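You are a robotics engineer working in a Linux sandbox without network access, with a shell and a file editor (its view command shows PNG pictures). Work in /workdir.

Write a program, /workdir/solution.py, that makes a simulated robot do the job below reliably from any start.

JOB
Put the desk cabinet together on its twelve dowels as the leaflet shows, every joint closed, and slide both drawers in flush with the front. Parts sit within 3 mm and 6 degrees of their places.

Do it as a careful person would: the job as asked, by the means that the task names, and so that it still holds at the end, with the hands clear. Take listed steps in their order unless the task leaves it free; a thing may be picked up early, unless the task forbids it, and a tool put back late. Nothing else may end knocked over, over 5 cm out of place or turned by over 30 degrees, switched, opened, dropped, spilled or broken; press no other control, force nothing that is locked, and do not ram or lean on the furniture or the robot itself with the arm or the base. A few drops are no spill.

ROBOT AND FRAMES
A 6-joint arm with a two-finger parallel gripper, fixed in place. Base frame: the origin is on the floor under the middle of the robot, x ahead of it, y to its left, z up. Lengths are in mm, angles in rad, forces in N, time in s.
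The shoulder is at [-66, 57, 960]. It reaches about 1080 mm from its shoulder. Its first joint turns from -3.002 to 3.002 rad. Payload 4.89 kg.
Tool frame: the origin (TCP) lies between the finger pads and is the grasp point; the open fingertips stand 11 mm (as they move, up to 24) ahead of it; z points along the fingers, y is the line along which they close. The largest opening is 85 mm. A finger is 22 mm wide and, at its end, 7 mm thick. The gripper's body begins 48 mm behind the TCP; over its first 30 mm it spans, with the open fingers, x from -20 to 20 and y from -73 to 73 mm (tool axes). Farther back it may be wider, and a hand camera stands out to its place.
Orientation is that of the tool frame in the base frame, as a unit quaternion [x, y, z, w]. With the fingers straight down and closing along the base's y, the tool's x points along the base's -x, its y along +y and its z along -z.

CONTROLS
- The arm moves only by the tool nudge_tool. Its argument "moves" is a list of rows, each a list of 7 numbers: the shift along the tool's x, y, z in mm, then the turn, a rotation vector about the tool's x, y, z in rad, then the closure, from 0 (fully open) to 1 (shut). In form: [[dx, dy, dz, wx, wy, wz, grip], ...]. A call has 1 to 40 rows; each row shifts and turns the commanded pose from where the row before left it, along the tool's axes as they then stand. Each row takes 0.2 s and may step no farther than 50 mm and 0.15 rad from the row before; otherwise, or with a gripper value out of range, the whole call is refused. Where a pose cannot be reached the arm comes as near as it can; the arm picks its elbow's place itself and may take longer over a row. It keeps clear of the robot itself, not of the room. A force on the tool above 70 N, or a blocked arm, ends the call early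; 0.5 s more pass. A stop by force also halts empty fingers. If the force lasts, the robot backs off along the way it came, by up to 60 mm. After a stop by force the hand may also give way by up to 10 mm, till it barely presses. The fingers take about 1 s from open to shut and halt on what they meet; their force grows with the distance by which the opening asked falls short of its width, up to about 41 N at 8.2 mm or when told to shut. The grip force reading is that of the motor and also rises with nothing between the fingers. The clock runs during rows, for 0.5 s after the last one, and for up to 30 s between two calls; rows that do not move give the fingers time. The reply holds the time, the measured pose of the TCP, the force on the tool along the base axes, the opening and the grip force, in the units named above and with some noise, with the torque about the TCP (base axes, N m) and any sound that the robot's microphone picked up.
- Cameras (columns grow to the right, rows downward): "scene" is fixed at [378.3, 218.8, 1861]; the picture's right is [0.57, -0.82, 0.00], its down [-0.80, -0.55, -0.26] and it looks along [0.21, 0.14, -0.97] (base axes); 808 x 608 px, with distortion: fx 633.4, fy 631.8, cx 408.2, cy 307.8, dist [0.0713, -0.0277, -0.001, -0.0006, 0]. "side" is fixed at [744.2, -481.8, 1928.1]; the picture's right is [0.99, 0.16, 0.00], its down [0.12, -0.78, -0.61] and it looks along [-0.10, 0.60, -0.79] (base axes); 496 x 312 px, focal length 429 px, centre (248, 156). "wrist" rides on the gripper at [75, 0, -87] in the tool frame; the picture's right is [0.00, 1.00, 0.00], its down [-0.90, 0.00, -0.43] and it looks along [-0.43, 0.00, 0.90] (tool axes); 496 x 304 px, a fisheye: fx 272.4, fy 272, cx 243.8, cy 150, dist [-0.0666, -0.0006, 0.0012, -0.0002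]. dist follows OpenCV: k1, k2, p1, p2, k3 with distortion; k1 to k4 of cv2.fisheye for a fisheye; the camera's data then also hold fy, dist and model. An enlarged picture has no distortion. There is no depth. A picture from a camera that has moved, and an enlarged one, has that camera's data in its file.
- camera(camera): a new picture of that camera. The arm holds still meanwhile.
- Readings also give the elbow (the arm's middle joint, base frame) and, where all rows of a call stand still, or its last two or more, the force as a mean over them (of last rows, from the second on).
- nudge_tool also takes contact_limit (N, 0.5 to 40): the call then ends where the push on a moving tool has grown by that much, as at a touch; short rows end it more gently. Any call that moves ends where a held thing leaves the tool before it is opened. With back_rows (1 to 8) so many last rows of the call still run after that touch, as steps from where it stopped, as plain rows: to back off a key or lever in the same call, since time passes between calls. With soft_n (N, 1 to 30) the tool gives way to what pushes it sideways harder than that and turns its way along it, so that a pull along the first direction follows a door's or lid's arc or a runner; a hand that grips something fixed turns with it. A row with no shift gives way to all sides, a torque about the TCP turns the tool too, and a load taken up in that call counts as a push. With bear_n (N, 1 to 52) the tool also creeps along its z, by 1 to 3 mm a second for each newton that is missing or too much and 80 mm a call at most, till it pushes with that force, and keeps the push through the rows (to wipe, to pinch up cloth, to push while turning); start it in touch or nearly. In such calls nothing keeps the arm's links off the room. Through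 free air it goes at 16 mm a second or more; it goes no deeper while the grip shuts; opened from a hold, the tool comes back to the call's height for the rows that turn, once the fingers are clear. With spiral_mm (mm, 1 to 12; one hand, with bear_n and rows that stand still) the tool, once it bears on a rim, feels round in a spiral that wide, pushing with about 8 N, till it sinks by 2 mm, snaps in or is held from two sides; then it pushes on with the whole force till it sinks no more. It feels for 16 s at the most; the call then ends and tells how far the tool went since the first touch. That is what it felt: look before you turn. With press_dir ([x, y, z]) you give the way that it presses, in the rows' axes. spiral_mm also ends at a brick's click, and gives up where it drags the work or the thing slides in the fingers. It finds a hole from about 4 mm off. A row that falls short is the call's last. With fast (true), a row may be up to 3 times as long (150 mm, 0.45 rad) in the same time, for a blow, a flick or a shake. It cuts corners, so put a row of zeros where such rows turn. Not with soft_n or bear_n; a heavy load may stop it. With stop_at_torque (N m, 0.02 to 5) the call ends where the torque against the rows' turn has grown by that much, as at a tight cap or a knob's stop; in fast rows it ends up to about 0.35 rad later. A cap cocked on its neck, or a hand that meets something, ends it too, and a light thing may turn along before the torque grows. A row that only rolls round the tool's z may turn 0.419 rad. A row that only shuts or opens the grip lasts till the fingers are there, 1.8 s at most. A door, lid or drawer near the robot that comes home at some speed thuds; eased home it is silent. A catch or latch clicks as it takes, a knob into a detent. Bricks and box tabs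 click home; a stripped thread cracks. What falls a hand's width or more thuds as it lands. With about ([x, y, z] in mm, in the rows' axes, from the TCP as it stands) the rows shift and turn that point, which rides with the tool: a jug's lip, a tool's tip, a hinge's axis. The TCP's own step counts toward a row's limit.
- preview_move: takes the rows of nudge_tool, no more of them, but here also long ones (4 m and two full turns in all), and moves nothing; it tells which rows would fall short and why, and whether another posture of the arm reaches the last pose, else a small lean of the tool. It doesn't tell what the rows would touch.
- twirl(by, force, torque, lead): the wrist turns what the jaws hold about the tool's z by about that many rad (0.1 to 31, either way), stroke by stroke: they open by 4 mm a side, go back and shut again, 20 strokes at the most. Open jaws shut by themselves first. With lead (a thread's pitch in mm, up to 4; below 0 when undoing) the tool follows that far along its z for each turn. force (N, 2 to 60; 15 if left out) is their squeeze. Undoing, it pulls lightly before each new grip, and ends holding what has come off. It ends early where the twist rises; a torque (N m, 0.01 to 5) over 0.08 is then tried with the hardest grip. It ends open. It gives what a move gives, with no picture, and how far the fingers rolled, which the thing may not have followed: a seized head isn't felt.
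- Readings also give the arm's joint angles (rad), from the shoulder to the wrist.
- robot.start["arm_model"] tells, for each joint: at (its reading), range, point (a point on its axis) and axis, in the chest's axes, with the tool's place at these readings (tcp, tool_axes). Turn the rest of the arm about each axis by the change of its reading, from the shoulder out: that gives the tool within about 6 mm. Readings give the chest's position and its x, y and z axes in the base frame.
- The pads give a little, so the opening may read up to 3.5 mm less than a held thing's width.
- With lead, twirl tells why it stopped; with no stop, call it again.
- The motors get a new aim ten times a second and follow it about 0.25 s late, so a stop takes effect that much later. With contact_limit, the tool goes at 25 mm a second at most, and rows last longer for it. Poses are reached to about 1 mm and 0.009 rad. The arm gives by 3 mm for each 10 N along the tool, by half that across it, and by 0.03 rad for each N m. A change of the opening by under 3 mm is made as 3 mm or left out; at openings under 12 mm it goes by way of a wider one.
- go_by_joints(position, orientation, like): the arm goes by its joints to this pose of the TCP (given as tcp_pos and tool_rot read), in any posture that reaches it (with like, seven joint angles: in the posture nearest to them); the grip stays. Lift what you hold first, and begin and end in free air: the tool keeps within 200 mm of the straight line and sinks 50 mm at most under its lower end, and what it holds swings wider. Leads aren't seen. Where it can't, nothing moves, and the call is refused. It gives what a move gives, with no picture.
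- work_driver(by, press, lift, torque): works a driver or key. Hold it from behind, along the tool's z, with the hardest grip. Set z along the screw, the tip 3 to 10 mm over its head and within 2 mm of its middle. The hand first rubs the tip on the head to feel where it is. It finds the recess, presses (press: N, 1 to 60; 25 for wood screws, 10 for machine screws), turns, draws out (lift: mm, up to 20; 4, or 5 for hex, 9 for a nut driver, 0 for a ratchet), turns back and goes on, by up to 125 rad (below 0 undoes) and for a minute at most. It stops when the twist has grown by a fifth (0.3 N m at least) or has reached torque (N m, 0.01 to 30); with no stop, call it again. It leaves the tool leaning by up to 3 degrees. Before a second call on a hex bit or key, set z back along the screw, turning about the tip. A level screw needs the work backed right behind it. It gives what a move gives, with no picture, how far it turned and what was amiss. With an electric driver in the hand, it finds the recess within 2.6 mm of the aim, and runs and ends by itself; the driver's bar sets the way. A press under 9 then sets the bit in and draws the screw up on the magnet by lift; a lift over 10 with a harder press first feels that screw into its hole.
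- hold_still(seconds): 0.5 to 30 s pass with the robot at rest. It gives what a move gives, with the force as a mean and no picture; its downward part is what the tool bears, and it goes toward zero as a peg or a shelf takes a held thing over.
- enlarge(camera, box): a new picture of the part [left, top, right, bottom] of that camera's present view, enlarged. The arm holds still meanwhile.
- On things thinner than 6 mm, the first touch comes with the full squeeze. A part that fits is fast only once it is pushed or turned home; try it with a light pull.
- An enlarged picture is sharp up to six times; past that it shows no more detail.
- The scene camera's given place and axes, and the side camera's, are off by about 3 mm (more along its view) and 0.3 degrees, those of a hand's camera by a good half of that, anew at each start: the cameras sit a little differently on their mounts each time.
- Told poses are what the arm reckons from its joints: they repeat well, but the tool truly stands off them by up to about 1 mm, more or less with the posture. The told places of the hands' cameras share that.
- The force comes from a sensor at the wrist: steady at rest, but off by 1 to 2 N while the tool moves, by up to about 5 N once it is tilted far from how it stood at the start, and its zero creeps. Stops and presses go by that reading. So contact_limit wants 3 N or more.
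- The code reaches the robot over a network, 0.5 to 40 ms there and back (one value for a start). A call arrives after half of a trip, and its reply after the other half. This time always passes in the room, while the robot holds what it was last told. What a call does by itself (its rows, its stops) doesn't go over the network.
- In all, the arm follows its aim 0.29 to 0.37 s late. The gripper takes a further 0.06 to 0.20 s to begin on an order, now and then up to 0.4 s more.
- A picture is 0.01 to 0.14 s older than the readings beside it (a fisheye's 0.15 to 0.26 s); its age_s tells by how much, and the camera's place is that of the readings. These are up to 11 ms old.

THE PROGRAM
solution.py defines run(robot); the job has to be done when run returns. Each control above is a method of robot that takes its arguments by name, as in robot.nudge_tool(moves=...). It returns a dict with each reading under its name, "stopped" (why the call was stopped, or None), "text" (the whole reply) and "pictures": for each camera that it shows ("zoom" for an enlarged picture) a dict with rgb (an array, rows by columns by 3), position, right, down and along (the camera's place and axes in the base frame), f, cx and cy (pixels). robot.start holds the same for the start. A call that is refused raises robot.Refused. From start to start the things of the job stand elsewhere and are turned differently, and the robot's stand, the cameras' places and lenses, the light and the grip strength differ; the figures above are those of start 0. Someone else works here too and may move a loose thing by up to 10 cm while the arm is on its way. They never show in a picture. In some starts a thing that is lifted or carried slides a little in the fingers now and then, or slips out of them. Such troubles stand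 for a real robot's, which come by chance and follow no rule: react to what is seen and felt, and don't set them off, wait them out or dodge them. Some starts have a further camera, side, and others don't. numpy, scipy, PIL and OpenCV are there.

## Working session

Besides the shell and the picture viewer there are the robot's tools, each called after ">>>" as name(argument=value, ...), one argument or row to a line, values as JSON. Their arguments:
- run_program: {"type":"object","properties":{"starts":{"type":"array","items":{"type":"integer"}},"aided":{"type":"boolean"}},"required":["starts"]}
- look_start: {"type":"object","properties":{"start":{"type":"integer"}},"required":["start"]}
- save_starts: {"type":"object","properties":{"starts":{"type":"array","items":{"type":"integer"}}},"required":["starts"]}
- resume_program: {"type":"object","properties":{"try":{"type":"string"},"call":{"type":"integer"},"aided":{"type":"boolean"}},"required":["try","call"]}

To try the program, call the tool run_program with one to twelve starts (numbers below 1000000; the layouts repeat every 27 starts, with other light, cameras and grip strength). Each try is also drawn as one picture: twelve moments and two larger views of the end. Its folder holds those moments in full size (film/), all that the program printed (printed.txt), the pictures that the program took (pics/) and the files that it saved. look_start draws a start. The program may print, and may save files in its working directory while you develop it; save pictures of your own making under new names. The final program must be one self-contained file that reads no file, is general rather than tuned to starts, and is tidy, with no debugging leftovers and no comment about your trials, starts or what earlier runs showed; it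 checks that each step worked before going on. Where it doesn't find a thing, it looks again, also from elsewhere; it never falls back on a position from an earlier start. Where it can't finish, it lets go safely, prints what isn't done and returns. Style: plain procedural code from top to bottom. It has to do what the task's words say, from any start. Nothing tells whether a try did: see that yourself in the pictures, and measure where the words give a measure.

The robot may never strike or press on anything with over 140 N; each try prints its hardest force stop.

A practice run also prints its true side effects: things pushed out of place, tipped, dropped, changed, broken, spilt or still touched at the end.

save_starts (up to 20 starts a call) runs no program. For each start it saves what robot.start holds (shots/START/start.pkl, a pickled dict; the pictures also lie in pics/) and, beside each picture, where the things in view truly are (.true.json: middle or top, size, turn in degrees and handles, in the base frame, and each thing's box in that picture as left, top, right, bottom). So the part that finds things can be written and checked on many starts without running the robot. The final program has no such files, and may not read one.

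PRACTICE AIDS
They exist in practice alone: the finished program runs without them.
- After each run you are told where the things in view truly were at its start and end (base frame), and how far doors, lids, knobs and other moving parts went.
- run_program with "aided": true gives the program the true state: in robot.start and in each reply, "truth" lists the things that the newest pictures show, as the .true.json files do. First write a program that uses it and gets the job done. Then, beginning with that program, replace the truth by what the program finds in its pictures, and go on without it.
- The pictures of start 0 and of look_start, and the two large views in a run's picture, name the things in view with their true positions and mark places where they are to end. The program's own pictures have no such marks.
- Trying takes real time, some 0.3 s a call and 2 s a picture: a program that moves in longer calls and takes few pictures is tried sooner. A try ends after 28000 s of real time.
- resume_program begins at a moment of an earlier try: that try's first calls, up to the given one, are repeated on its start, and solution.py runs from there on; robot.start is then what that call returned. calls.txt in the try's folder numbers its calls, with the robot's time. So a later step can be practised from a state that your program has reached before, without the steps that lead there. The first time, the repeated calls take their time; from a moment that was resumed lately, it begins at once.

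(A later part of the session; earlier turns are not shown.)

```bash
cd /workdir && cat dev/a_head.py dev/b_vision.py
```

```text
"""Puts the desk cabinet together in the leaflet's order and slides both drawers in.

Every part is found by fitting the edges of its shape to pictures: the scene camera tells roughly where it is,
the wrist camera tells exactly, also how it sits in the fingers. Lengths are in mm, poses are 4 x 4 matrices.
"""
import functools
import itertools
import math

import cv2
import numpy as np
from scipy import ndimage, optimize
from scipy.spatial.transform import Rotation

# ---------------------------------------------------------------- the parts' shapes
# A shape's origin is the middle of its foot. The cabinet's x runs from left to right, its y from front to back.
# boxes have edges and a body, bulk only a body; rods are (end, end, radius), rings (middle, axis, radius).
# A ring that shows only as an outline also has the slopes of the two faces that meet in it, in degrees from its axis.
# holds are (place of the fingertips, closing axis, width, cost); pinches are the same for a thing that lies on its -y side,
# told by the pads' lowest corner. nudges are turns that the closing fingers can give a thing, flips those that leave it the same.
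# rests are the ways in which a part can come to rest (shift, turn), from the proper one to the least handy.

X, Y, UP = (1, 0, 0), (0, 1, 0), (0, 0, 1)
BASE_TOP, UPRIGHT_HEIGHT, PANEL_HEIGHT, DOWEL_LENGTH, TOP_THICKNESS = 21.0, 60.0, 67.5, 32.0, 18.0
UPRIGHT_X, HOLE_Y, BAY_X, GROOVE_Y, FRONT_Y = (-108.0, 0.0, 108.0), (-40.0, 40.0), (-54.0, 54.0), 54.9, -65.0
BASE_HOLE_DEPTH, UPRIGHT_HOLE_DEPTH, GROOVE_DEPTH, RACK_DEPTH = 13.0, 20.0, 8.6, 15.6
DRAWER_FRONT, DRAWER_BACK, KNOB_END = -57.5, 57.8, -79.5
QUARTER, STANDING = math.pi / 2, (0, 0, 0, 0, 0, 0)


def loop(points):
    return [(points[i - 1], points[i]) for i in range(len(points))]


def frame(x0, x1, y0, y1, z):
    return loop([(x0, y0, z), (x1, y0, z), (x1, y1, z), (x0, y1, z)])


BASE = dict(boxes=[((-117, -65, 3.5), (117, 65, BASE_TOP))],
            rings=[((x, y, BASE_TOP), UP, 5.1) for x in UPRIGHT_X for y in HOLE_Y],
            lines=frame(-99, -9, 52.7, 57.1, BASE_TOP) + frame(9, 99, 52.7, 57.1, BASE_TOP), period=2 * math.pi)
UPRIGHT = dict(boxes=[((-65, -9, 0), (65, 9, UPRIGHT_HEIGHT))],
               rings=[((x, 0, z), (0, 0, up), 5.2) for x in HOLE_Y for z, up in ((0, -1), (UPRIGHT_HEIGHT, 1))], pitch=3.0, period=math.pi,
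               holds=[((x, 0, 35), Y, 18, abs(x) / 60) for x in (0, -22, 22, -44, 44)],
               pinches=[((x, -8.5, 30), UP, UPRIGHT_HEIGHT, 1 + abs(x + 5) / 50) for x in (10, -5, -20, -35)],
               nudges=[(a, 0, 0) for a in (-0.22, 0.22, -0.44, 0.44)], flips=[X, Y],
               rests=[STANDING, (-30, 0, 65, 0, QUARTER, 0), (0, 30, 9, QUARTER, 0, 0)])
PANEL = dict(boxes=[((-44.3, -2.05, 0), (44.3, 2.05, PANEL_HEIGHT))], pitch=2.5, period=math.pi,
             holds=[((x, 0, z), Y, 4.1, abs(x) / 40 + (z - 45) / 30) for x in (0, -14, 14, -28, 28) for z in (45, 53)],
             pinches=[((x, -2.05, 33.75), UP, PANEL_HEIGHT, 1 + abs(x + 5) / 40) for x in (8, -5, -18, -30)], flips=[X, Y],
             rests=[STANDING, (-33.75, 0, 44.3, 0, QUARTER, 0), (0, 33.75, 2.05, QUARTER, 0, 0)])
PANEL_CORNERS = dict(lines=[((x, -1.4, z), (x, 1.4, z)) for x in (-44.3, 44.3) for z in (0, PANEL_HEIGHT)], pitch=0.35)
HELD_PANEL = dict(members=[(dict(PANEL, pitch=12.0), np.eye(4)), (PANEL_CORNERS, np.eye(4))])    # seen edge-on, its corners tell most
TOP = dict(boxes=[((-117, -65, 0), (117, 65, TOP_THICKNESS)), ((-69.5, 10.2, 18), (69.5, 21.8, 43.3)), ((-69.5, -21.8, 18), (69.5, -10.2, 43.3))],
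           period=math.pi, holds=[((x, 0, z), Y, 43.6, (x / 18) ** 2 / 2 + (z - 22) / 30) for x in (0, -10, 10, -22, 22) for z in (22, 26, 30)],
           nudges=[(0, 0, a) for a in (-0.3, 0.3, -0.6, 0.6)], rests=[STANDING])
DRAWER = dict(boxes=[((-44, DRAWER_FRONT, 0), (44, -45.6, 57.7))],
              bulk=[((-44.2, -45.6, 0), (-38.2, DRAWER_BACK, 49.4)), ((38.2, -45.6, 0), (44.2, DRAWER_BACK, 49.4)),
                    ((-44.2, 51.8, 0), (44.2, DRAWER_BACK, 49.4)), ((-44.2, -45.6, 0), (44.2, DRAWER_BACK, 5)),
                    ((-6, -79, 23), (6, -57, 35))],
              lines=frame(-44.2, 44.2, -45.6, DRAWER_BACK, 49.4) + frame(-38.2, 38.2, -45.6, 51.8, 49.4)
              + frame(-44.2, 44.2, -45.6, DRAWER_BACK, 0) + [((x, DRAWER_BACK, 0), (x, DRAWER_BACK, 49.4)) for x in (-44.2, 44.2)],
              rods=[((0, -67, 28.9), (0, -77, 28.9), 8.95)],
              rings=[((0, -77.3, 28.9), (0, -1, 0), 8.95, 0, 45), ((0, -66.5, 28.9), (0, 1, 0), 8.95, 0, 45)], pitch=3.0, period=2 * math.pi,
              holds=[((0, -51.5, z), Y, 12, (z - 44) / 20) for z in (44, 47)] + [((0, 54.8, 30), Y, 6, 0.8)]
              + [((x, y, z), X, 6, abs(y + 9) / 40 + (z - 23) / 20) for x in (-41.2, 41.2) for y in (-24, -9, 2, 12, 24) for z in (29, 39)],
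              rests=[STANDING, (-25, 0, 44.2, 0, QUARTER, 0), (25, 0, 44.2, 0, -QUARTER, 0), (0, -25, DRAWER_BACK, -QUARTER, 0, 0)])
KNOB = dict(DRAWER, holds=[((0, y, 20), X, 18, 0) for y in (-76, -80)])
DOWEL = dict(bulk=[((-3.4, -3.4, 1), (3.4, 3.4, 31))], rods=[((0, 0, 1.6), (0, 0, 30.4), 5.0)],
             rings=[((0, 0, 16 + up * z), (0, 0, up), *ring) for z, *ring in ((16, 3.4), (16, 3.4, 45, 90), (14.4, 5.0, 0, 45)) for up in (-1, 1)],
             period=math.pi,
             holds=[((0, 0, z), (math.cos(k * math.pi / 8), math.sin(k * math.pi / 8), 0), 10, (z - 17) / 20) for k in range(8) for z in (17, 21)],
             pinches=[((0, -5, z), X, 10, 1 + (z - 22) / 20) for z in (22, 24.5, 27, 29)] + [((x, -5, 16), UP, 32, 2) for x in (-3, 3)], flips=[Y],
             rests=[STANDING, (0, 16, 5, QUARTER, 0, 0)])
HELD_DOWEL = dict(DOWEL, rings=DOWEL["rings"][2:])    # between the fingers, only its outline shows
HOLDER = dict(boxes=[((-80, -60, 0), (80, 60, 17.5))], period=math.pi)
HOLDER_SEATS = [(x, y, 6.0) for y in (-40, 0, 40) for x in (-60, -20, 20, 60)]
RACK = dict(boxes=[((-30, -45, 0), (30, 45, 21.8))], pitch=3.0, period=math.pi,
            holds=[((0, y, 11), X, 60, 0) for y in (-39, 39)] + [((0, 0, 5), X, 60, 0)], rests=[STANDING])
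RACK_SEATS = [(0, -25, 6.2), (0, 25, 6.2)]
LEAFLET = dict(lines=loop([(-211, 130, 230), (-211, 0, 4), (211, 0, 4), (211, 130, 230)])[1:],
               bulk=[((-210, 1 + 13 * k, 0), (210, 250, 23 * (k + 1))) for k in range(12)], pitch=8.0, period=2 * math.pi)

EDGE_CONTRAST = 0.02
DESK_HEIGHT = 740.0    # the usual height; it only seeds the first fit, the desk itself is measured
# ---------------------------------------------------------------- poses

def pose(p=(0, 0, 0), yaw=0.0, R=None):
    T = np.eye(4)
    T[:3, :3] = Rotation.from_rotvec([0, 0, yaw]).as_matrix() if R is None else R
    T[:3, 3] = p
    return T


def step(v):
    """The pose of a shift v[:3] and a rotation vector v[3:]."""
    return pose(v[:3], R=Rotation.from_rotvec(np.array(v[3:], float)).as_matrix())


def shift(x=0.0, y=0.0, z=0.0):
    return pose((x, y, z))


def inv(T):
    return np.linalg.inv(T)


def at(T, P):
    return np.asarray(P, float) @ T[:3, :3].T + T[:3, 3]


def about(point, turn):
    return pose(point) @ step([0, 0, 0, *turn]) @ inv(pose(point))


def dot(a, b):
    return (a * b).sum(-1)


def yaw_of(T):
    return math.atan2(T[1, 0], T[0, 0])


def turn_of(T):
    return Rotation.from_matrix(T[:3, :3]).as_rotvec()


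def tilt_of(T):
    return math.acos(min(1.0, max(-1.0, T[2, 2])))


def wrap(a, period=2 * math.pi):
    return (a + period / 2) % period - period / 2


def unit(v):
    v = np.asarray(v, float)
    return v / np.maximum(np.linalg.norm(v, axis=-1, keepdims=True), 1e-9)


# ---------------------------------------------------------------- fitting a shape's edges to pictures

def project(view, P):
    Q = at(inv(view["T"]), P)
    q = Q[..., :2] / np.maximum(Q[..., 2:], 1e-3)
    if "bend" in view:
        r2 = np.minimum((q ** 2).sum(-1, keepdims=True), 1.2)
        q = q * (1 + view["bend"][0] * r2 + view["bend"][1] * r2 ** 2)
    return q * view["f"] + view["c"]


def as_view(picture, mount=np.eye(4), hand=()):
    R = Rotation.from_matrix(np.stack([picture["right"], picture["down"], picture["along"]], 1)).as_matrix()
    view = dict(T=pose(picture["position"], R=R) @ mount, f=np.array([picture["f"], picture.get("fy", picture["f"])]),
                c=np.array([picture["cx"], picture["cy"]]), img=np.log(picture["rgb"].astype(np.float32) + 20), hand=list(hand))
    if picture.get("model") == "radial":
        view["bend"] = picture["dist"][:2]
    return view


def segment(a, b, pitch):
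    a, b = np.array(a, float), np.array(b, float)
    n = max(1, int(round(np.linalg.norm(b - a) / pitch - 0.3)))
    return a + np.outer((np.arange(n) + 0.5) / n, b - a), np.tile(unit(b - a), (n, 1))


def box_edges(box):
    edges = []
    for axis in range(3):
        for i in (0, 1):
            for j in (0, 1):
                a = np.zeros(3)
                a[(axis + 1) % 3], a[(axis + 2) % 3] = box[i][(axis + 1) % 3], box[j][(axis + 2) % 3]
                b = a.copy()
                a[axis], b[axis] = box[0][axis], box[1][axis]
                edges.append((a, b))
    return edges


def joined(members):
    """One shape made of several, given as (shape, its pose in the whole)."""
    return dict(members=list(members), period=2 * math.pi)


def outline(shape, eye):
    """Points on a shape's edges and the edges' directions, for an eye given in the shape's frame."""
    if "members" in shape:
        found = [(outline(member, at(inv(T), eye)), T) for member, T in shape["members"]]
        return np.concatenate([at(T, P) for (P, _), T in found]), np.concatenate([D @ T[:3, :3].T for (_, D), T in found])
    pitch = shape.get("pitch", 4.0)
    lines = list(shape.get("lines", []))
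    rings = list(shape.get("rings", []))
    for box in shape.get("boxes", []):
        lines += box_edges(box)
    found = []
    for a, b, radius in shape.get("rods", []):
        a, b = np.array(a, float), np.array(b, float)
        axis = unit(b - a)
        out = eye - a - axis * ((eye - a) @ axis)
        far = np.linalg.norm(out)
        if far > 2 * radius:
            k = radius / far
            for side in (-1, 1):
                rim = radius * (k * out / far + side * math.sqrt(1 - k * k) * np.cross(axis, out / far))
                found.append(segment(a + rim, b + rim, 1.5))
    for centre, axis, radius, *faces in rings:
        axis, sight = np.array(axis, float), unit(eye - np.array(centre))
        u = np.roll(np.abs(axis), 1)
        angle = np.arange(20)[:, None] * math.pi / 10
        spoke = np.cos(angle) * u + np.sin(angle) * np.cross(axis, u)
        shown = [(math.cos(a) * spoke + math.sin(a) * axis) @ sight > 0 for a in np.radians(faces)]
        keep = shown[0] != shown[1] if faces else np.full(20, sight @ axis > 0)
        found.append(((centre + radius * spoke)[keep], np.cross(axis, spoke)[keep]))
    found += [segment(a, b, pitch) for a, b in lines]
    return np.concatenate([f[0] for f in found]), np.concatenate([f[1] for f in found])


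def solids(shape, T, grow=0.0):
    """A shape's body as a list of (pose, low corner, high corner)."""
    if "members" in shape:
        return [body for member, place in shape["members"] for body in solids(member, T @ place, grow)]
    return [(T, np.array(lo) - grow, np.array(hi) + grow) for lo, hi in shape.get("boxes", []) + shape.get("bulk", [])]


def hidden(eye, P, bodies):
    behind = np.zeros(len(P), bool)
    for T, lo, hi in bodies:
        back = inv(T)
        e = at(back, eye)
        d = at(back, P) - e
        d[np.abs(d) < 1e-9] = 1e-9
        t0, t1 = (lo - e) / d, (hi - e) / d
        enter, leave = np.minimum(t0, t1).max(1), np.maximum(t0, t1).min(1)
        behind |= (enter < leave) & (enter < 1) & (leave > 0)
    return behind


def edge_profiles(view, shape, T, others, reach):
    """For each visible edge point: how much the picture looks like an edge, along the edge's normal."""
    eye = view["T"][:3, 3]
    P, D = outline(shape, at(inv(T), eye))
    W = at(T, P)
    uv = project(view, W)
    size = np.array(view["img"].shape[1::-1])
    along = project(view, at(T, P + D)) - uv
    scale = view["f"][0] / np.linalg.norm(W - eye, axis=1)
    facing = (np.linalg.norm(along, axis=1) > 0.3 * scale) & ~hidden(eye, W, solids(shape, T, -0.08))
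    keep = facing & (uv > 4).all(1) & (uv < size - 5).all(1) & (at(inv(view["T"]), W)[:, 2] > 20)
    keep[keep] = ~hidden(eye, W[keep], list(others) + view["hand"])
    if keep.sum() < 3:
        return None
    P, uv, along = P[keep], uv[keep], unit(along[keep])
    normal = along[:, ::-1] * [1, -1]
    n = int(min(90, (reach + 2) * np.median(scale[keep]))) + 6
    s = np.arange(-n, n + 1)
    colour = 0
    for k in (-2, -1, 1, 2, 0):
        q = (uv[:, None] + s[None, :, None] * normal[:, None] + k * along[:, None]).astype(np.float32)
        colour = colour + cv2.remap(view["img"], q[..., 0], q[..., 1], cv2.INTER_LINEAR, borderMode=cv2.BORDER_REPLICATE) / 5
    slope = ndimage.gaussian_filter1d(colour, 1.0, axis=1, order=1, mode="nearest")
    tint = slope - slope.mean(2, keepdims=True)
    g = np.sqrt(slope.mean(2) ** 2 + 4 * (tint ** 2).sum(2))
    left, right = np.roll(g, 1, 1), np.roll(g, -1, 1)
    peak = (g >= left) & (g > right)
    peak[:, [0, -1]] = False
    where = s + np.clip(0.5 * (left - right) / np.minimum(left - 2 * g + right, -1e-9), -0.5, 0.5)
    rival = ndimage.maximum_filter1d(g, 2 * int(4 * np.median(scale[keep])) + 1, axis=1)    # wood grain is faint next to a true edge
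    strength = np.where(peak, g ** 2 / (g ** 2 + EDGE_CONTRAST ** 2), 0) * (0.5 + 0.5 * g / np.maximum(rival, 1e-6))
    if "fresh" in view:
        strength *= cv2.remap(view["fresh"], q[..., 0], q[..., 1], cv2.INTER_LINEAR)
    return dict(view=view, P=P, uv=uv, normal=normal, where=where, strength=strength, n=n, scale=np.median(scale[keep]),
                shown=keep.sum() / facing.sum())


def offsets(prof, T):
    return ((project(prof["view"], at(T, prof["P"])) - prof["uv"]) * prof["normal"]).sum(1)


def jacobian(prof, T):
    d = offsets(prof, T)
    return d, np.stack([(offsets(prof, T @ step(np.eye(6)[k] * h)) - d) / h for k, h in enumerate([0.1] * 3 + [1e-3] * 3)], 1)


def nearest_edge(prof, d, width):
    vote = prof["strength"] * np.exp(-0.5 * ((prof["where"] - d[:, None]) / width) ** 2)
    best = vote.argmax(1)
    rows = np.arange(len(d))
    return prof["where"][rows, best], vote[rows, best]


def search(views, shape, T, span, others):
    """The best pose on a grid round T; span gives the half range along and about each of the shape's axes."""
    span = np.array(span, float)
    arm = np.abs(outline(shape, at(inv(T), views[0]["T"][:3, 3]))[0]).max()
    extent = span * np.repeat([1.0, arm], 3)
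    profs = [p for p in (edge_profiles(v, shape, T, others, np.linalg.norm(extent)) for v in views) if p]
    if not profs:
        return T
    cell = max(extent.max() / 12, 1.5 / min(p["scale"] for p in profs))
    while np.prod(2 * np.ceil(extent / cell) + 1) > 12000:
        cell *= 1.1
    axes = [np.linspace(-s, s, 2 * int(np.ceil(e / cell)) + 1) for s, e in zip(span, extent)]
    grid = np.stack(np.meshgrid(*axes, indexing="ij"), -1).reshape(-1, 6).astype(np.float32)
    total = 0
    for p in profs:
        width = max(1.0, 0.6 * cell * p["scale"])
        soft = p["strength"].copy()
        for k in range(1, int(2 * width) + 1):
            near = p["strength"] * math.exp(-0.5 * (k / width) ** 2)
            soft[:, k:] = np.maximum(soft[:, k:], near[:, :-k])
            soft[:, :-k] = np.maximum(soft[:, :-k], near[:, k:])
        J = jacobian(p, T)[1].astype(np.float32)
        for i in range(len(J)):
            total = total + soft[i][np.clip((grid @ J[i] + p["n"] + 0.5).astype(int), 0, 2 * p["n"])]
    total = total * (1 - 0.01 * ((grid / np.maximum(span, 1e-6)) ** 2).sum(1))
    return T @ step(grid[np.argmax(total)].astype(float))


def fit(views, shape, T, slack, span=None, others=()):
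    """Fits a shape's pose to the pictures' edges. slack: how far it may go along and about each of its axes.

    Gives the pose, the share of its visible edges that the pictures show, and the matched edge points."""
    if span is not None:
        span = np.array(span, float)
        T = search(views, shape, T, span, others)
        if span[:3].max() > 6:
            T = search(views, shape, T, span / 4, others)
    slack = np.array(slack, float)
    gone = np.zeros(6)
    for widths in ((3.0, 2.5, 2.0), (1.5, 1.2, 1.0, 1.0)):
        profs = [p for p in (edge_profiles(v, shape, T, others, 2.0) for v in views) if p]
        if not profs:
            return T, 0.0, []
        for width in widths:
            H, b = np.eye(6), -gone
            for p in profs:
                d, J = jacobian(p, T)
                where, vote = nearest_edge(p, d, width)
                J = J * slack
                H = H + J.T @ (J * vote[:, None])
                b = b + J.T @ (vote * (where - d))
            move = np.linalg.solve(H, b)
            gone = gone + move
            T = T @ step(move * slack)
    matches = []
    for p in profs:
        where, vote = nearest_edge(p, offsets(p, T), 1.2)
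        matches.append(dict(p, uv=p["uv"] + where[:, None] * p["normal"], vote=vote))
    return T, float(np.concatenate([m["vote"] for m in matches]).mean()), matches


def fit_along(axes, views, shape, T, slack, span=None, others=()):
    """As fit, with slack and span told in the frame axes."""
    seat = inv(axes) @ T
    axes, score, matches = fit(views, joined([(shape, seat)]), axes, slack, span, others)
    return axes @ seat, score, matches


def evidence(result):
    """How strongly a fit speaks for the thing being there: the edges that were seen, less those that were missed."""
    return sum((m["vote"] - 0.35).sum() for m in result[2])


def trust(result):
    """A fit's score, cut down if most of the thing is out of sight."""
    return result[1] * min(1.0, max([m["shown"] for m in result[2]] + [0]) / 0.6)


# ---------------------------------------------------------------- searching a picture of the desk
# A chart is a grid of places on the desk, into which a picture is redrawn as if seen from above.

def chart_of(view, height, low, high, cell, eye=(0.3, 0.2, 3000.0)):
    x, y = np.meshgrid(np.arange(low[0], high[0], cell), np.arange(low[1], high[1], cell))
    return dict(view=view, x=x, y=y, height=height, cell=cell, eye=np.array(eye), layers={})


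def from_above(chart, z):
    """The picture redrawn for things at this height over the desk, and where it has something to tell."""
    view = chart["view"]
    uv = project(view, np.stack([chart["x"], chart["y"], np.full_like(chart["x"], chart["height"] + z)], -1)).astype(np.float32)
    inside = (uv > 5).all(2) & (uv < np.array(view["img"].shape[1::-1]) - 6).all(2)
    if "fresh" in view:
        inside &= cv2.erode(cv2.remap(view["fresh"], uv[..., 0], uv[..., 1], cv2.INTER_LINEAR), np.ones((2, 2), np.uint8)) > 0.9
    return cv2.remap(view["img"], uv[..., 0], uv[..., 1], cv2.INTER_LINEAR, borderMode=cv2.BORDER_REPLICATE), inside


def desk_map(view, height):
    """A chart of all within the arm's reach, with the places that lie on the desk's green top."""
    chart = chart_of(view, height, (100, -600), (1400, 1100), 2.5)
    flat, inside = from_above(chart, 0)
    flat = cv2.GaussianBlur(flat, (0, 0), 1.5)
    green = flat[..., 1] - (flat[..., 0] + flat[..., 2]) / 2
    limit = 0.35 * np.percentile(green[inside], 88) + 0.65 * np.percentile(green[inside], 20)
    top = ndimage.binary_opening((green > limit) & inside, iterations=3)
    labels = ndimage.label(top)[0]
    top = labels == np.argmax(np.bincount(labels.ravel())[1:]) + 1
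    hull = cv2.convexHull(np.argwhere(top)[:, ::-1].astype(np.int32))
    chart["desk"] = cv2.fillConvexPoly(np.zeros(top.shape, np.uint8), hull, 1) > 0
    return chart


def edge_layer(chart, z, direction):
    """How much each place of the chart looks like an edge at height z that runs in this direction (in 15 degree steps)."""
    if z not in chart["layers"]:
        flat, inside = from_above(chart, z)
        flat = cv2.GaussianBlur(flat, (0, 0), 0.6)
        grey = flat.mean(2, keepdims=True)
        flat = np.concatenate([grey, 2 * (flat - grey)], 2)
        gx, gy = cv2.Scharr(flat, cv2.CV_32F, 1, 0) / 32, cv2.Scharr(flat, cv2.CV_32F, 0, 1) / 32
        xx, yy, xy = dot(gx, gx), dot(gy, gy), dot(gx, gy)
        chart["layers"][z] = dict(c=(yy - xx) / (xx + yy + 1e-9), s=-2 * xy / (xx + yy + 1e-9), g=inside * (xx + yy) / (xx + yy + 0.07 ** 2))
    layer = chart["layers"][z]
    if direction not in layer:
        a = direction * math.pi / 6
        along = np.maximum(layer["c"] * math.cos(a) + layer["s"] * math.sin(a), 0) ** 3 * layer["g"]
        layer[direction] = ((cv2.dilate(along, np.ones((3, 3), np.uint8)) + along) * 127).astype(np.uint8)
    return layer[direction]


def corners(bodies):
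    return np.concatenate([at(T, [(x, y, z) for x in (lo[0], hi[0]) for y in (lo[1], hi[1]) for z in (lo[2], hi[2])]) for T, lo, hi in bodies])


def cells_of(chart, P):
    return np.round((P[..., :2] - [chart["x"][0, 0], chart["y"][0, 0]]) / chart["cell"]).astype(np.int32)


def read_off(chart, values, P):
    cells = np.clip(cells_of(chart, P), 0, np.array(values.shape[::-1]) - 1)
    return values[cells[..., 1], cells[..., 0]]


def covered(chart, bodies):
    mask = np.zeros(chart["x"].shape, np.uint8)
    for body in bodies:
        cv2.fillConvexPoly(mask, cv2.convexHull(cells_of(chart, corners([body]))), 1)
    return mask > 0


def overlap(sizes, by):
    """The parts of two equal grids that cover each other when the second is read that many cells further on."""
    return tuple(slice(max(0, -k), n - max(0, k)) for n, k in zip(sizes, by)), tuple(slice(max(0, k), n + min(0, k)) for n, k in zip(sizes, by))


def candidates(chart, shape, free, count):
    """The poses on the free places of the chart in which the shape's edges match it best, each after its merit."""
    cell, body = chart["cell"], solids(shape, np.eye(4), -0.02)
    best, best_yaw = np.full(free.shape, -1e3, np.float32), np.zeros(free.shape, np.float32)
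    for yaw in np.arange(0, shape["period"], np.clip(2.8 * cell / np.abs(corners(body)[:, :2]).max(), 0.04, 0.15)):
        eye = at(pose(yaw=-yaw), chart["eye"])
        P, D = outline(shape, eye)
        D = D[:, :2] - D[:, 2:] * eye[:2] / eye[2]
        seen = np.flatnonzero((np.linalg.norm(D, axis=1) > 0.3) & ~hidden(eye, P, body))
        some = seen[np.linspace(0, len(seen) - 1, min(110, len(seen))).astype(int)]
        cells = np.round(at(pose(yaw=yaw), P[some])[:, 1::-1] / cell).astype(int)
        directions = np.round((np.arctan2(D[some, 1], D[some, 0]) + yaw) * 12 / math.pi).astype(int) % 12
        total = np.zeros(free.shape, np.uint16)
        for by, level, direction in zip(cells, np.round(P[some, 2] / (2.8 * cell)), directions):
            here, there = overlap(free.shape, by)
            total[here] += edge_layer(chart, level * 2.8 * cell, direction)[there]
        merit = (total * np.float32(1 / 254 / len(some)) - 0.2) * len(seen)
        best_yaw[merit > best] = yaw
        best = np.maximum(best, merit)
    best[~free] = -1e3
    found = []
    for _ in range(count):
        j, i = np.unravel_index(np.argmax(best), best.shape)
        found.append((float(best[j, i]), pose((chart["x"][j, i], chart["y"][j, i], chart["height"]), best_yaw[j, i])))
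        best[max(0, j - 8):j + 9, max(0, i - 8):i + 9] = -1e3
    return found
```

```bash
cd /workdir && cat dev/c_motion.py
```

```text
# ---------------------------------------------------------------- the arm

S = {}          # the robot, its last readings, the commanded pose, the calibration and the things on the desk
FULL_OPENING = 85.3
SHUT = -1.0     # an opening that stands for the hardest grip
ROLL_LIMIT = 3.0


class Trouble(Exception):
    """A step did not work out; its text tells what was seen or felt."""


def learn_arm(start):
    model = start["arm_model"]
    point, axis = np.array(model["point"]) + start["chest position"], np.array(model["axis"])
    tcp = np.array(model["tcp"]) + start["chest position"]
    side = axis[1]
    offset = (point[6] - point[5]) @ -axis[5]
    wrist = point[5] - axis[5] * offset
    links = [np.linalg.norm(np.cross(point[b] - point[a], side)) for a, b in ((1, 3), (3, 4))]
    S.update(shoulder=point[0], upper=links[0], fore=links[1], sideways=(wrist - point[0]) @ side, wrist=offset,
             hand=np.linalg.norm(tcp - wrist), reach=sum(links) - 3)


def posture(T):
    """The arm's coordinates for tool poses: swing, the wrist's place in the arm's plane (out, up), pitch, lean, roll."""
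    x, z = T[..., :3, 0], T[..., :3, 2]
    W = T[..., :3, 3] - S["hand"] * z - S["shoulder"]
    swing = np.arctan2(W[..., 1], W[..., 0]) - np.arcsin(np.minimum(1.0, S["sideways"] / np.hypot(W[..., 0], W[..., 1])))
    out, side = (np.stack([np.cos(a), np.sin(a), 0 * a], -1) for a in (swing, swing + QUARTER))
    e = unit(np.cross(z, side))
    V = W - S["wrist"] * e
    return np.stack([swing, dot(V, out), V[..., 2], np.arctan2(e[..., 2], dot(e, out)), np.arcsin(np.clip(dot(z, side), -1, 1)),
                     np.arctan2(dot(np.cross(x, e), z), -dot(e, x))], -1)


def tool_at(q):
    out, side = np.array([math.cos(q[0]), math.sin(q[0]), 0]), np.array([-math.sin(q[0]), math.cos(q[0]), 0])
    e = math.cos(q[3]) * out + math.sin(q[3]) * np.array(UP)
    z = math.sin(q[4]) * side + math.cos(q[4]) * np.cross(side, e)
    x = -math.cos(q[5]) * e - math.sin(q[5]) * np.cross(z, e)
    p = S["shoulder"] + q[1] * out + [0, 0, q[2]] + S["sideways"] * side + S["wrist"] * e + S["hand"] * z
    return pose(p, R=np.stack([x, np.cross(z, x), z], 1))


def reachable(T, spare=0.0):
    _, out, up, pitch, lean, roll = np.moveaxis(posture(T), -1, 0)
    far = np.hypot(out, up)
    return (far > 250) & (far < S["reach"] - spare) & (pitch > -0.85) & (abs(lean) < 1.15) & (abs(roll) < ROLL_LIMIT - spare / 200)


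def outward(p):
    return unit((np.asarray(p) - S["shoulder"]) * [1, 1, 0])


def distance(p):
    return np.linalg.norm((np.asarray(p) - S["shoulder"])[..., :2], axis=-1)


def bearing(p):
    return math.atan2(*outward(p)[1::-1])


def pointing_down(p, yaw, lean=0.0):
    """The tool at p with its camera on the side opposite to yaw; lean tips the fingers towards yaw."""
    return pose(p, yaw) @ pose(R=np.diag([-1.0, 1.0, -1.0])) @ step([0, 0, 0, 0, -lean, 0])


def raised(T, by):
    return shift(z=by) @ T


def fingertip(opening):
    return math.sqrt(57 ** 2 - (opening / 2 - 6) ** 2) - 33


def hand_boxes(opening):
    tip, w = fingertip(opening), opening / 2
    boxes = [((-19, -42, -98), (19, 42, -48)), ((-38, -38, -190), (38, 38, -96)), ((-56, -18, -125), (-33, 18, -81))]
    for x, y0, y1, z0, z1 in [(11, w, w + 7, tip - 38, tip), (7.5, w, w + 13.5, tip - 41, tip - 5), (15, w, w + 33, tip - 55, tip - 37),
                              (19, min(w, 8) + w / 2, 56 + w / 2, -92, tip - 55)]:
        boxes += [((-x, y0, z0), (x, y1, z1)), ((-x, -y1, z0), (x, -y0, z1))]
    return boxes


def surface(boxes, pitch):
    points = []
    for lo, hi in boxes:
        axes = [np.linspace(a, b, int(math.ceil((b - a) / pitch)) + 1) for a, b in zip(lo, hi)]
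        grid = np.stack(np.meshgrid(*axes, indexing="ij"), -1).reshape(-1, 3)
        points.append(grid[((grid == lo) | (grid == hi)).any(1)])
    return np.concatenate(points)


def gap(points, bodies, radius=0.0):
    """The least distance between the points (or balls) and the bodies."""
    least = 1e3
    low, high = points.min(0), points.max(0)
    for T, lo, hi in bodies:
        middle, half = (lo + hi) / 2, (hi - lo) / 2
        centre = at(T, middle)
        if np.linalg.norm(np.maximum(0, np.maximum(low - centre, centre - high))) - np.linalg.norm(half) - np.max(radius) < min(least, 40):
            d = np.abs((points - centre) @ T[:3, :3]) - half
            least = min(least, (np.linalg.norm(np.maximum(d, 0), axis=1) + np.minimum(d.max(1), 0) - radius).min())
    return least


def arm_balls(T):
    q = posture(T)
    out, side = np.array([math.cos(q[0]), math.sin(q[0]), 0]), np.array([-math.sin(q[0]), math.cos(q[0]), 0])
    far = min(math.hypot(q[1], q[2]), S["reach"])
    rise = math.atan2(q[2], q[1]) + math.acos(np.clip((far ** 2 + S["upper"] ** 2 - S["fore"] ** 2) / (2 * far * S["upper"]), -1, 1))
    elbow = S["shoulder"] + S["upper"] * (math.cos(rise) * out + math.sin(rise) * np.array(UP))
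    V = S["shoulder"] + q[1] * out + [0, 0, q[2]]
    W = T[:3, 3] - S["hand"] * T[:3, 2]
    chain = [elbow, V, V - 25 * side, V + S["sideways"] * side, W, W + 60 * T[:3, 2]]
    return np.concatenate([np.linspace(a, b, 8) for a, b in zip(chain, chain[1:])])


@functools.cache
def skin(opening):
    """Points on the hand and its camera."""
    boxes = hand_boxes(opening)
    return np.concatenate([surface(boxes[3:7], 4), surface(boxes[:3] + boxes[7:] + [((36, -18, -130), (99, 18, -81))], 9)])


def hand_gap(T, opening, bodies):
    """How far the hand and the wrist keep from the bodies."""
    return min(gap(at(T, skin(round(opening))), bodies), gap(arm_balls(T), bodies, 62.0))


def note(reply):
    S.update(reply=reply, tool=pose(reply["tcp_pos"], R=Rotation.from_quat(reply["tool_rot"]).as_matrix()),
             force=np.array(reply["contact_force"], float), opening=reply["gripper_width"])
    return reply


def check_hold():
    stop = S["reply"]["stopped"] or ""
    if held() and S["grip"] == SHUT and ("left the tool" in stop or S["opening"] < held()["grip"]["width"] / 2):
        S.update(aim=S["tool"], adrift=True)
        raise Trouble("the %s slipped in the fingers" % held()["name"])


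def rows_along(poses, stride):
    """Rows from the commanded pose through the poses. Each is rounded as the arm would, and the next makes up for it."""
    rows, here = [], S["aim"]
    closure = 1.0 if S["grip"] == SHUT else round(1 - S["grip"] / FULL_OPENING, 3)
    for goal in poses:
        origin, change = here, inv(here) @ goal
        turn = turn_of(change)
        n = max(1, math.ceil(max(np.linalg.norm(change[:3, 3]) / stride, np.linalg.norm(turn) / (0.003 * stride)) - 0.02))
        for k in range(1, n + 1):
            part = inv(here) @ origin @ step(np.r_[change[:3, 3], turn] * k / n)
            row = np.r_[np.round(part[:3, 3], 1), np.round(turn_of(part), 4)]
            here = here @ step(row)
            rows.append(([float(v) for v in row] + [closure], here))
    return rows


def move(poses, stride=45.0, rest=0, **options):
    """Moves through the poses by at most stride mm a row, then rests for some rows. Tells whether it got there.

    Only a move with options may be stopped on the way; any other stop is trouble."""
    rows = rows_along(poses, stride)
    rows += [([0.0] * 6 + rows[-1][0][6:], rows[-1][1])] * rest
    for first in range(0, len(rows), 40):
        batch = rows[first:first + 40]
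        reply = note(S["robot"].nudge_tool(moves=[row for row, _ in batch], **options))
        S["aim"] = batch[-1][1]
        dbg_move(reply, options) #dbg
        if reply["stopped"] or "bear_n" in options or "out of reach" in reply["text"]:
            S.update(aim=S["tool"], adrift=True)
        check_hold()
        if reply["stopped"] and not options:
            raise Trouble("the arm " + reply["stopped"])
        if reply["stopped"]:
            return False
    return True


def touch(goal, limit=4.0, stride=2.5):
    """Goes slowly and straight towards the goal until the tool meets something. Tells whether it did."""
    start = S["aim"]
    if move([goal], stride, contact_limit=limit):
        return False
    if np.linalg.norm(turn_of(inv(start) @ goal)) < 0.03:
        way = unit((goal - start)[:3, 3])
        S["aim"] = pose(start[:3, 3] + way * ((S["tool"] - start)[:3, 3] @ way), R=goal[:3, :3])
    return True


def press(force, floor, stride=11.0):
    """Pushes straight down with up to that force until the tool is at the height floor, then eases off.

    The arm gives way under the load, outwards and by pitching; the aim leads by as much."""
    start, tare, aside = S["aim"], S["force"], np.zeros(3)
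    out = outward(start[:3, 3])
    for _ in range(10):
        push, level = S["force"] - tare, S["tool"][2, 3]
        load = max(0.0, level - S["aim"][2, 3] + min(0.5 * (force - push[2]), stride))
        aside += 0.1 * push * [1, 1, 0]
        lead = Rotation.from_rotvec(0.0009 * load * np.cross(UP, out)).as_matrix()
        move([pose(np.r_[start[:2, 3], level - load] + aside - 0.13 * load * out, R=lead @ start[:3, :3])], stride / 4, rest=2)
        dbg("       press", round(S["tool"][2, 3] - floor, 2), S["force"] - tare) #dbg
        if S["tool"][2, 3] < floor or (S["force"][2] - tare[2] > 0.9 * force - 1 and level - S["tool"][2, 3] < 0.2):
            break
    move([raised(start, S["tool"][2, 3] - start[2, 3])], 10)


def set_grip(opening, rest=0):
    S["grip"] = opening
    move([S["aim"]], rest=rest)


def anchor(T):
    """Commands the pose outright, so that the commanded pose is known again after a stop. T is where the tool is, in free air."""
    try:
        note(S["robot"].go_by_joints(position=[float(v) for v in T[:3, 3]], like=S["reply"]["joint angles"],
                                     orientation=[float(v) for v in Rotation.from_matrix(T[:3, :3]).as_quat()]))
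        S.update(aim=T, adrift=False)
    except S["robot"].Refused:
        dbg("anchor refused") #dbg
        S["aim"] = S["tool"]
    check_hold()


def within_reach(q):
    q = q.copy()
    q[1] = min(q[1], math.sqrt((S["reach"] - 0.5) ** 2 - q[2] ** 2))
    return q


def route(start, goal, height, radius):
    """Poses from start to goal: up to the height, round within the radius, and down. Gives the three legs."""
    ends = [posture(start), posture(goal)]
    near = abs(ends[0][0] - ends[1][0]) < 0.12 and abs(ends[0][5] - ends[1][5]) < 0.5
    stations = []
    for T, q in zip((start, goal), ends):
        above = within_reach(q + [0, 0, max(0.0, height - T[2, 3]), 0, 0, 0])
        inward = 0.0 if near else max(0.0, distance(tool_at(above)[:3, 3]) - radius)
        stations.append([q, above, above - [0, inward, 0, 0, 0, 0]])
    stations = stations[0] + stations[1][::-1]
    legs = []
    for k, (a, b) in enumerate(zip(stations, stations[1:])):
        n = math.ceil(np.max(np.abs(b - a) / [0.045, 40, 40, 0.09, 0.09, 0.125]) - 0.02)
        legs.append([])
        for i in range(1, n + 1):
            q = a + (b - a) * i / n
            if k in (0, 4):
                q[1] = max(a[1], b[1])
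            if k == 2:
                q[2] += max(0.0, height - tool_at(q)[2, 3])
            legs[k].append(tool_at(within_reach(q)))
    return legs[0], legs[1] + legs[2] + legs[3], legs[4] + [goal]


# ---------------------------------------------------------------- taking pictures

def wrist_view(points):
    """An enlarged wrist picture that holds the points."""
    lens = S["lens"]
    Q = at(inv(S["tool"] @ S["eye"]), points)
    q = np.clip(Q[:, :2] / np.maximum(Q[:, 2:], 10), [-0.95, -0.95], [0.95, 0.62])
    middle, half = (q.min(0) + q.max(0)) / 2, max(0.152, (q.max(0) - q.min(0)).max() / 2 + 0.02)
    middle[1] = np.clip(middle[1], -0.55, 0.5)
    ends = middle + [[-half, 0], [half, 0]]
    r = np.linalg.norm(ends, axis=1, keepdims=True) + 1e-9
    angle = np.arctan(r)
    uv = ends / r * angle * (1 + lens["dist"][0] * angle ** 2) * lens["f"] + [lens["cx"], lens["cy"]]
    height, width = lens["rgb"].shape[:2]
    box = np.clip([uv[0, 0], uv[:, 1].min() - 5, uv[1, 0], uv[:, 1].max() + 5], 0, [width, height] * 2)
    picture = S["robot"].enlarge(camera="wrist", box=[int(round(v)) for v in box])["pictures"]["zoom"]
    view = as_view(picture, S["mount"])
    view["tool"] = view["T"] @ inv(S["mount"]) @ inv(S["eye"])
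    view["hand"] = solids(dict(boxes=hand_boxes(S["opening"])), view["tool"], 1.0)
    view["rgb"] = picture["rgb"] #dbg
    return view


def scene_view(points=None):
    """The scene camera's picture, or an enlarged part of it that holds the points."""
    if points is None:
        picture = S["robot"].camera(camera="scene")["pictures"]["scene"]
    else:
        uv = project(S["overview"], points)
        middle, half = (uv.min(0) + uv.max(0)) / 2, np.maximum((uv.max(0) - uv.min(0)) / 2 + 6, [68, 51])
        height, width = S["overview"]["img"].shape[:2]
        box = np.clip(np.r_[middle - half, middle + half], [0, 0, 20, 20], [width - 20, height - 20, width, height])
        picture = S["robot"].enlarge(camera="scene", box=[int(v) for v in box])["pictures"]["zoom"]
    view = as_view(picture)
    view["T"] = S["scene_error"] @ view["T"]
    view["rgb"] = picture["rgb"] #dbg
    return view


def viewpoint(point, yaw, lean, far):
    """The tool pose from which the wrist camera sees the point well ahead of the fingers, from that far."""
    T = pointing_down((0, 0, 0), yaw, lean)
    T[:3, 3] = point - at(T, S["eye"][:3, 3] + far * np.array([-0.28, 0, 0.96]))
    return tool_at(within_reach(posture(T)))
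```

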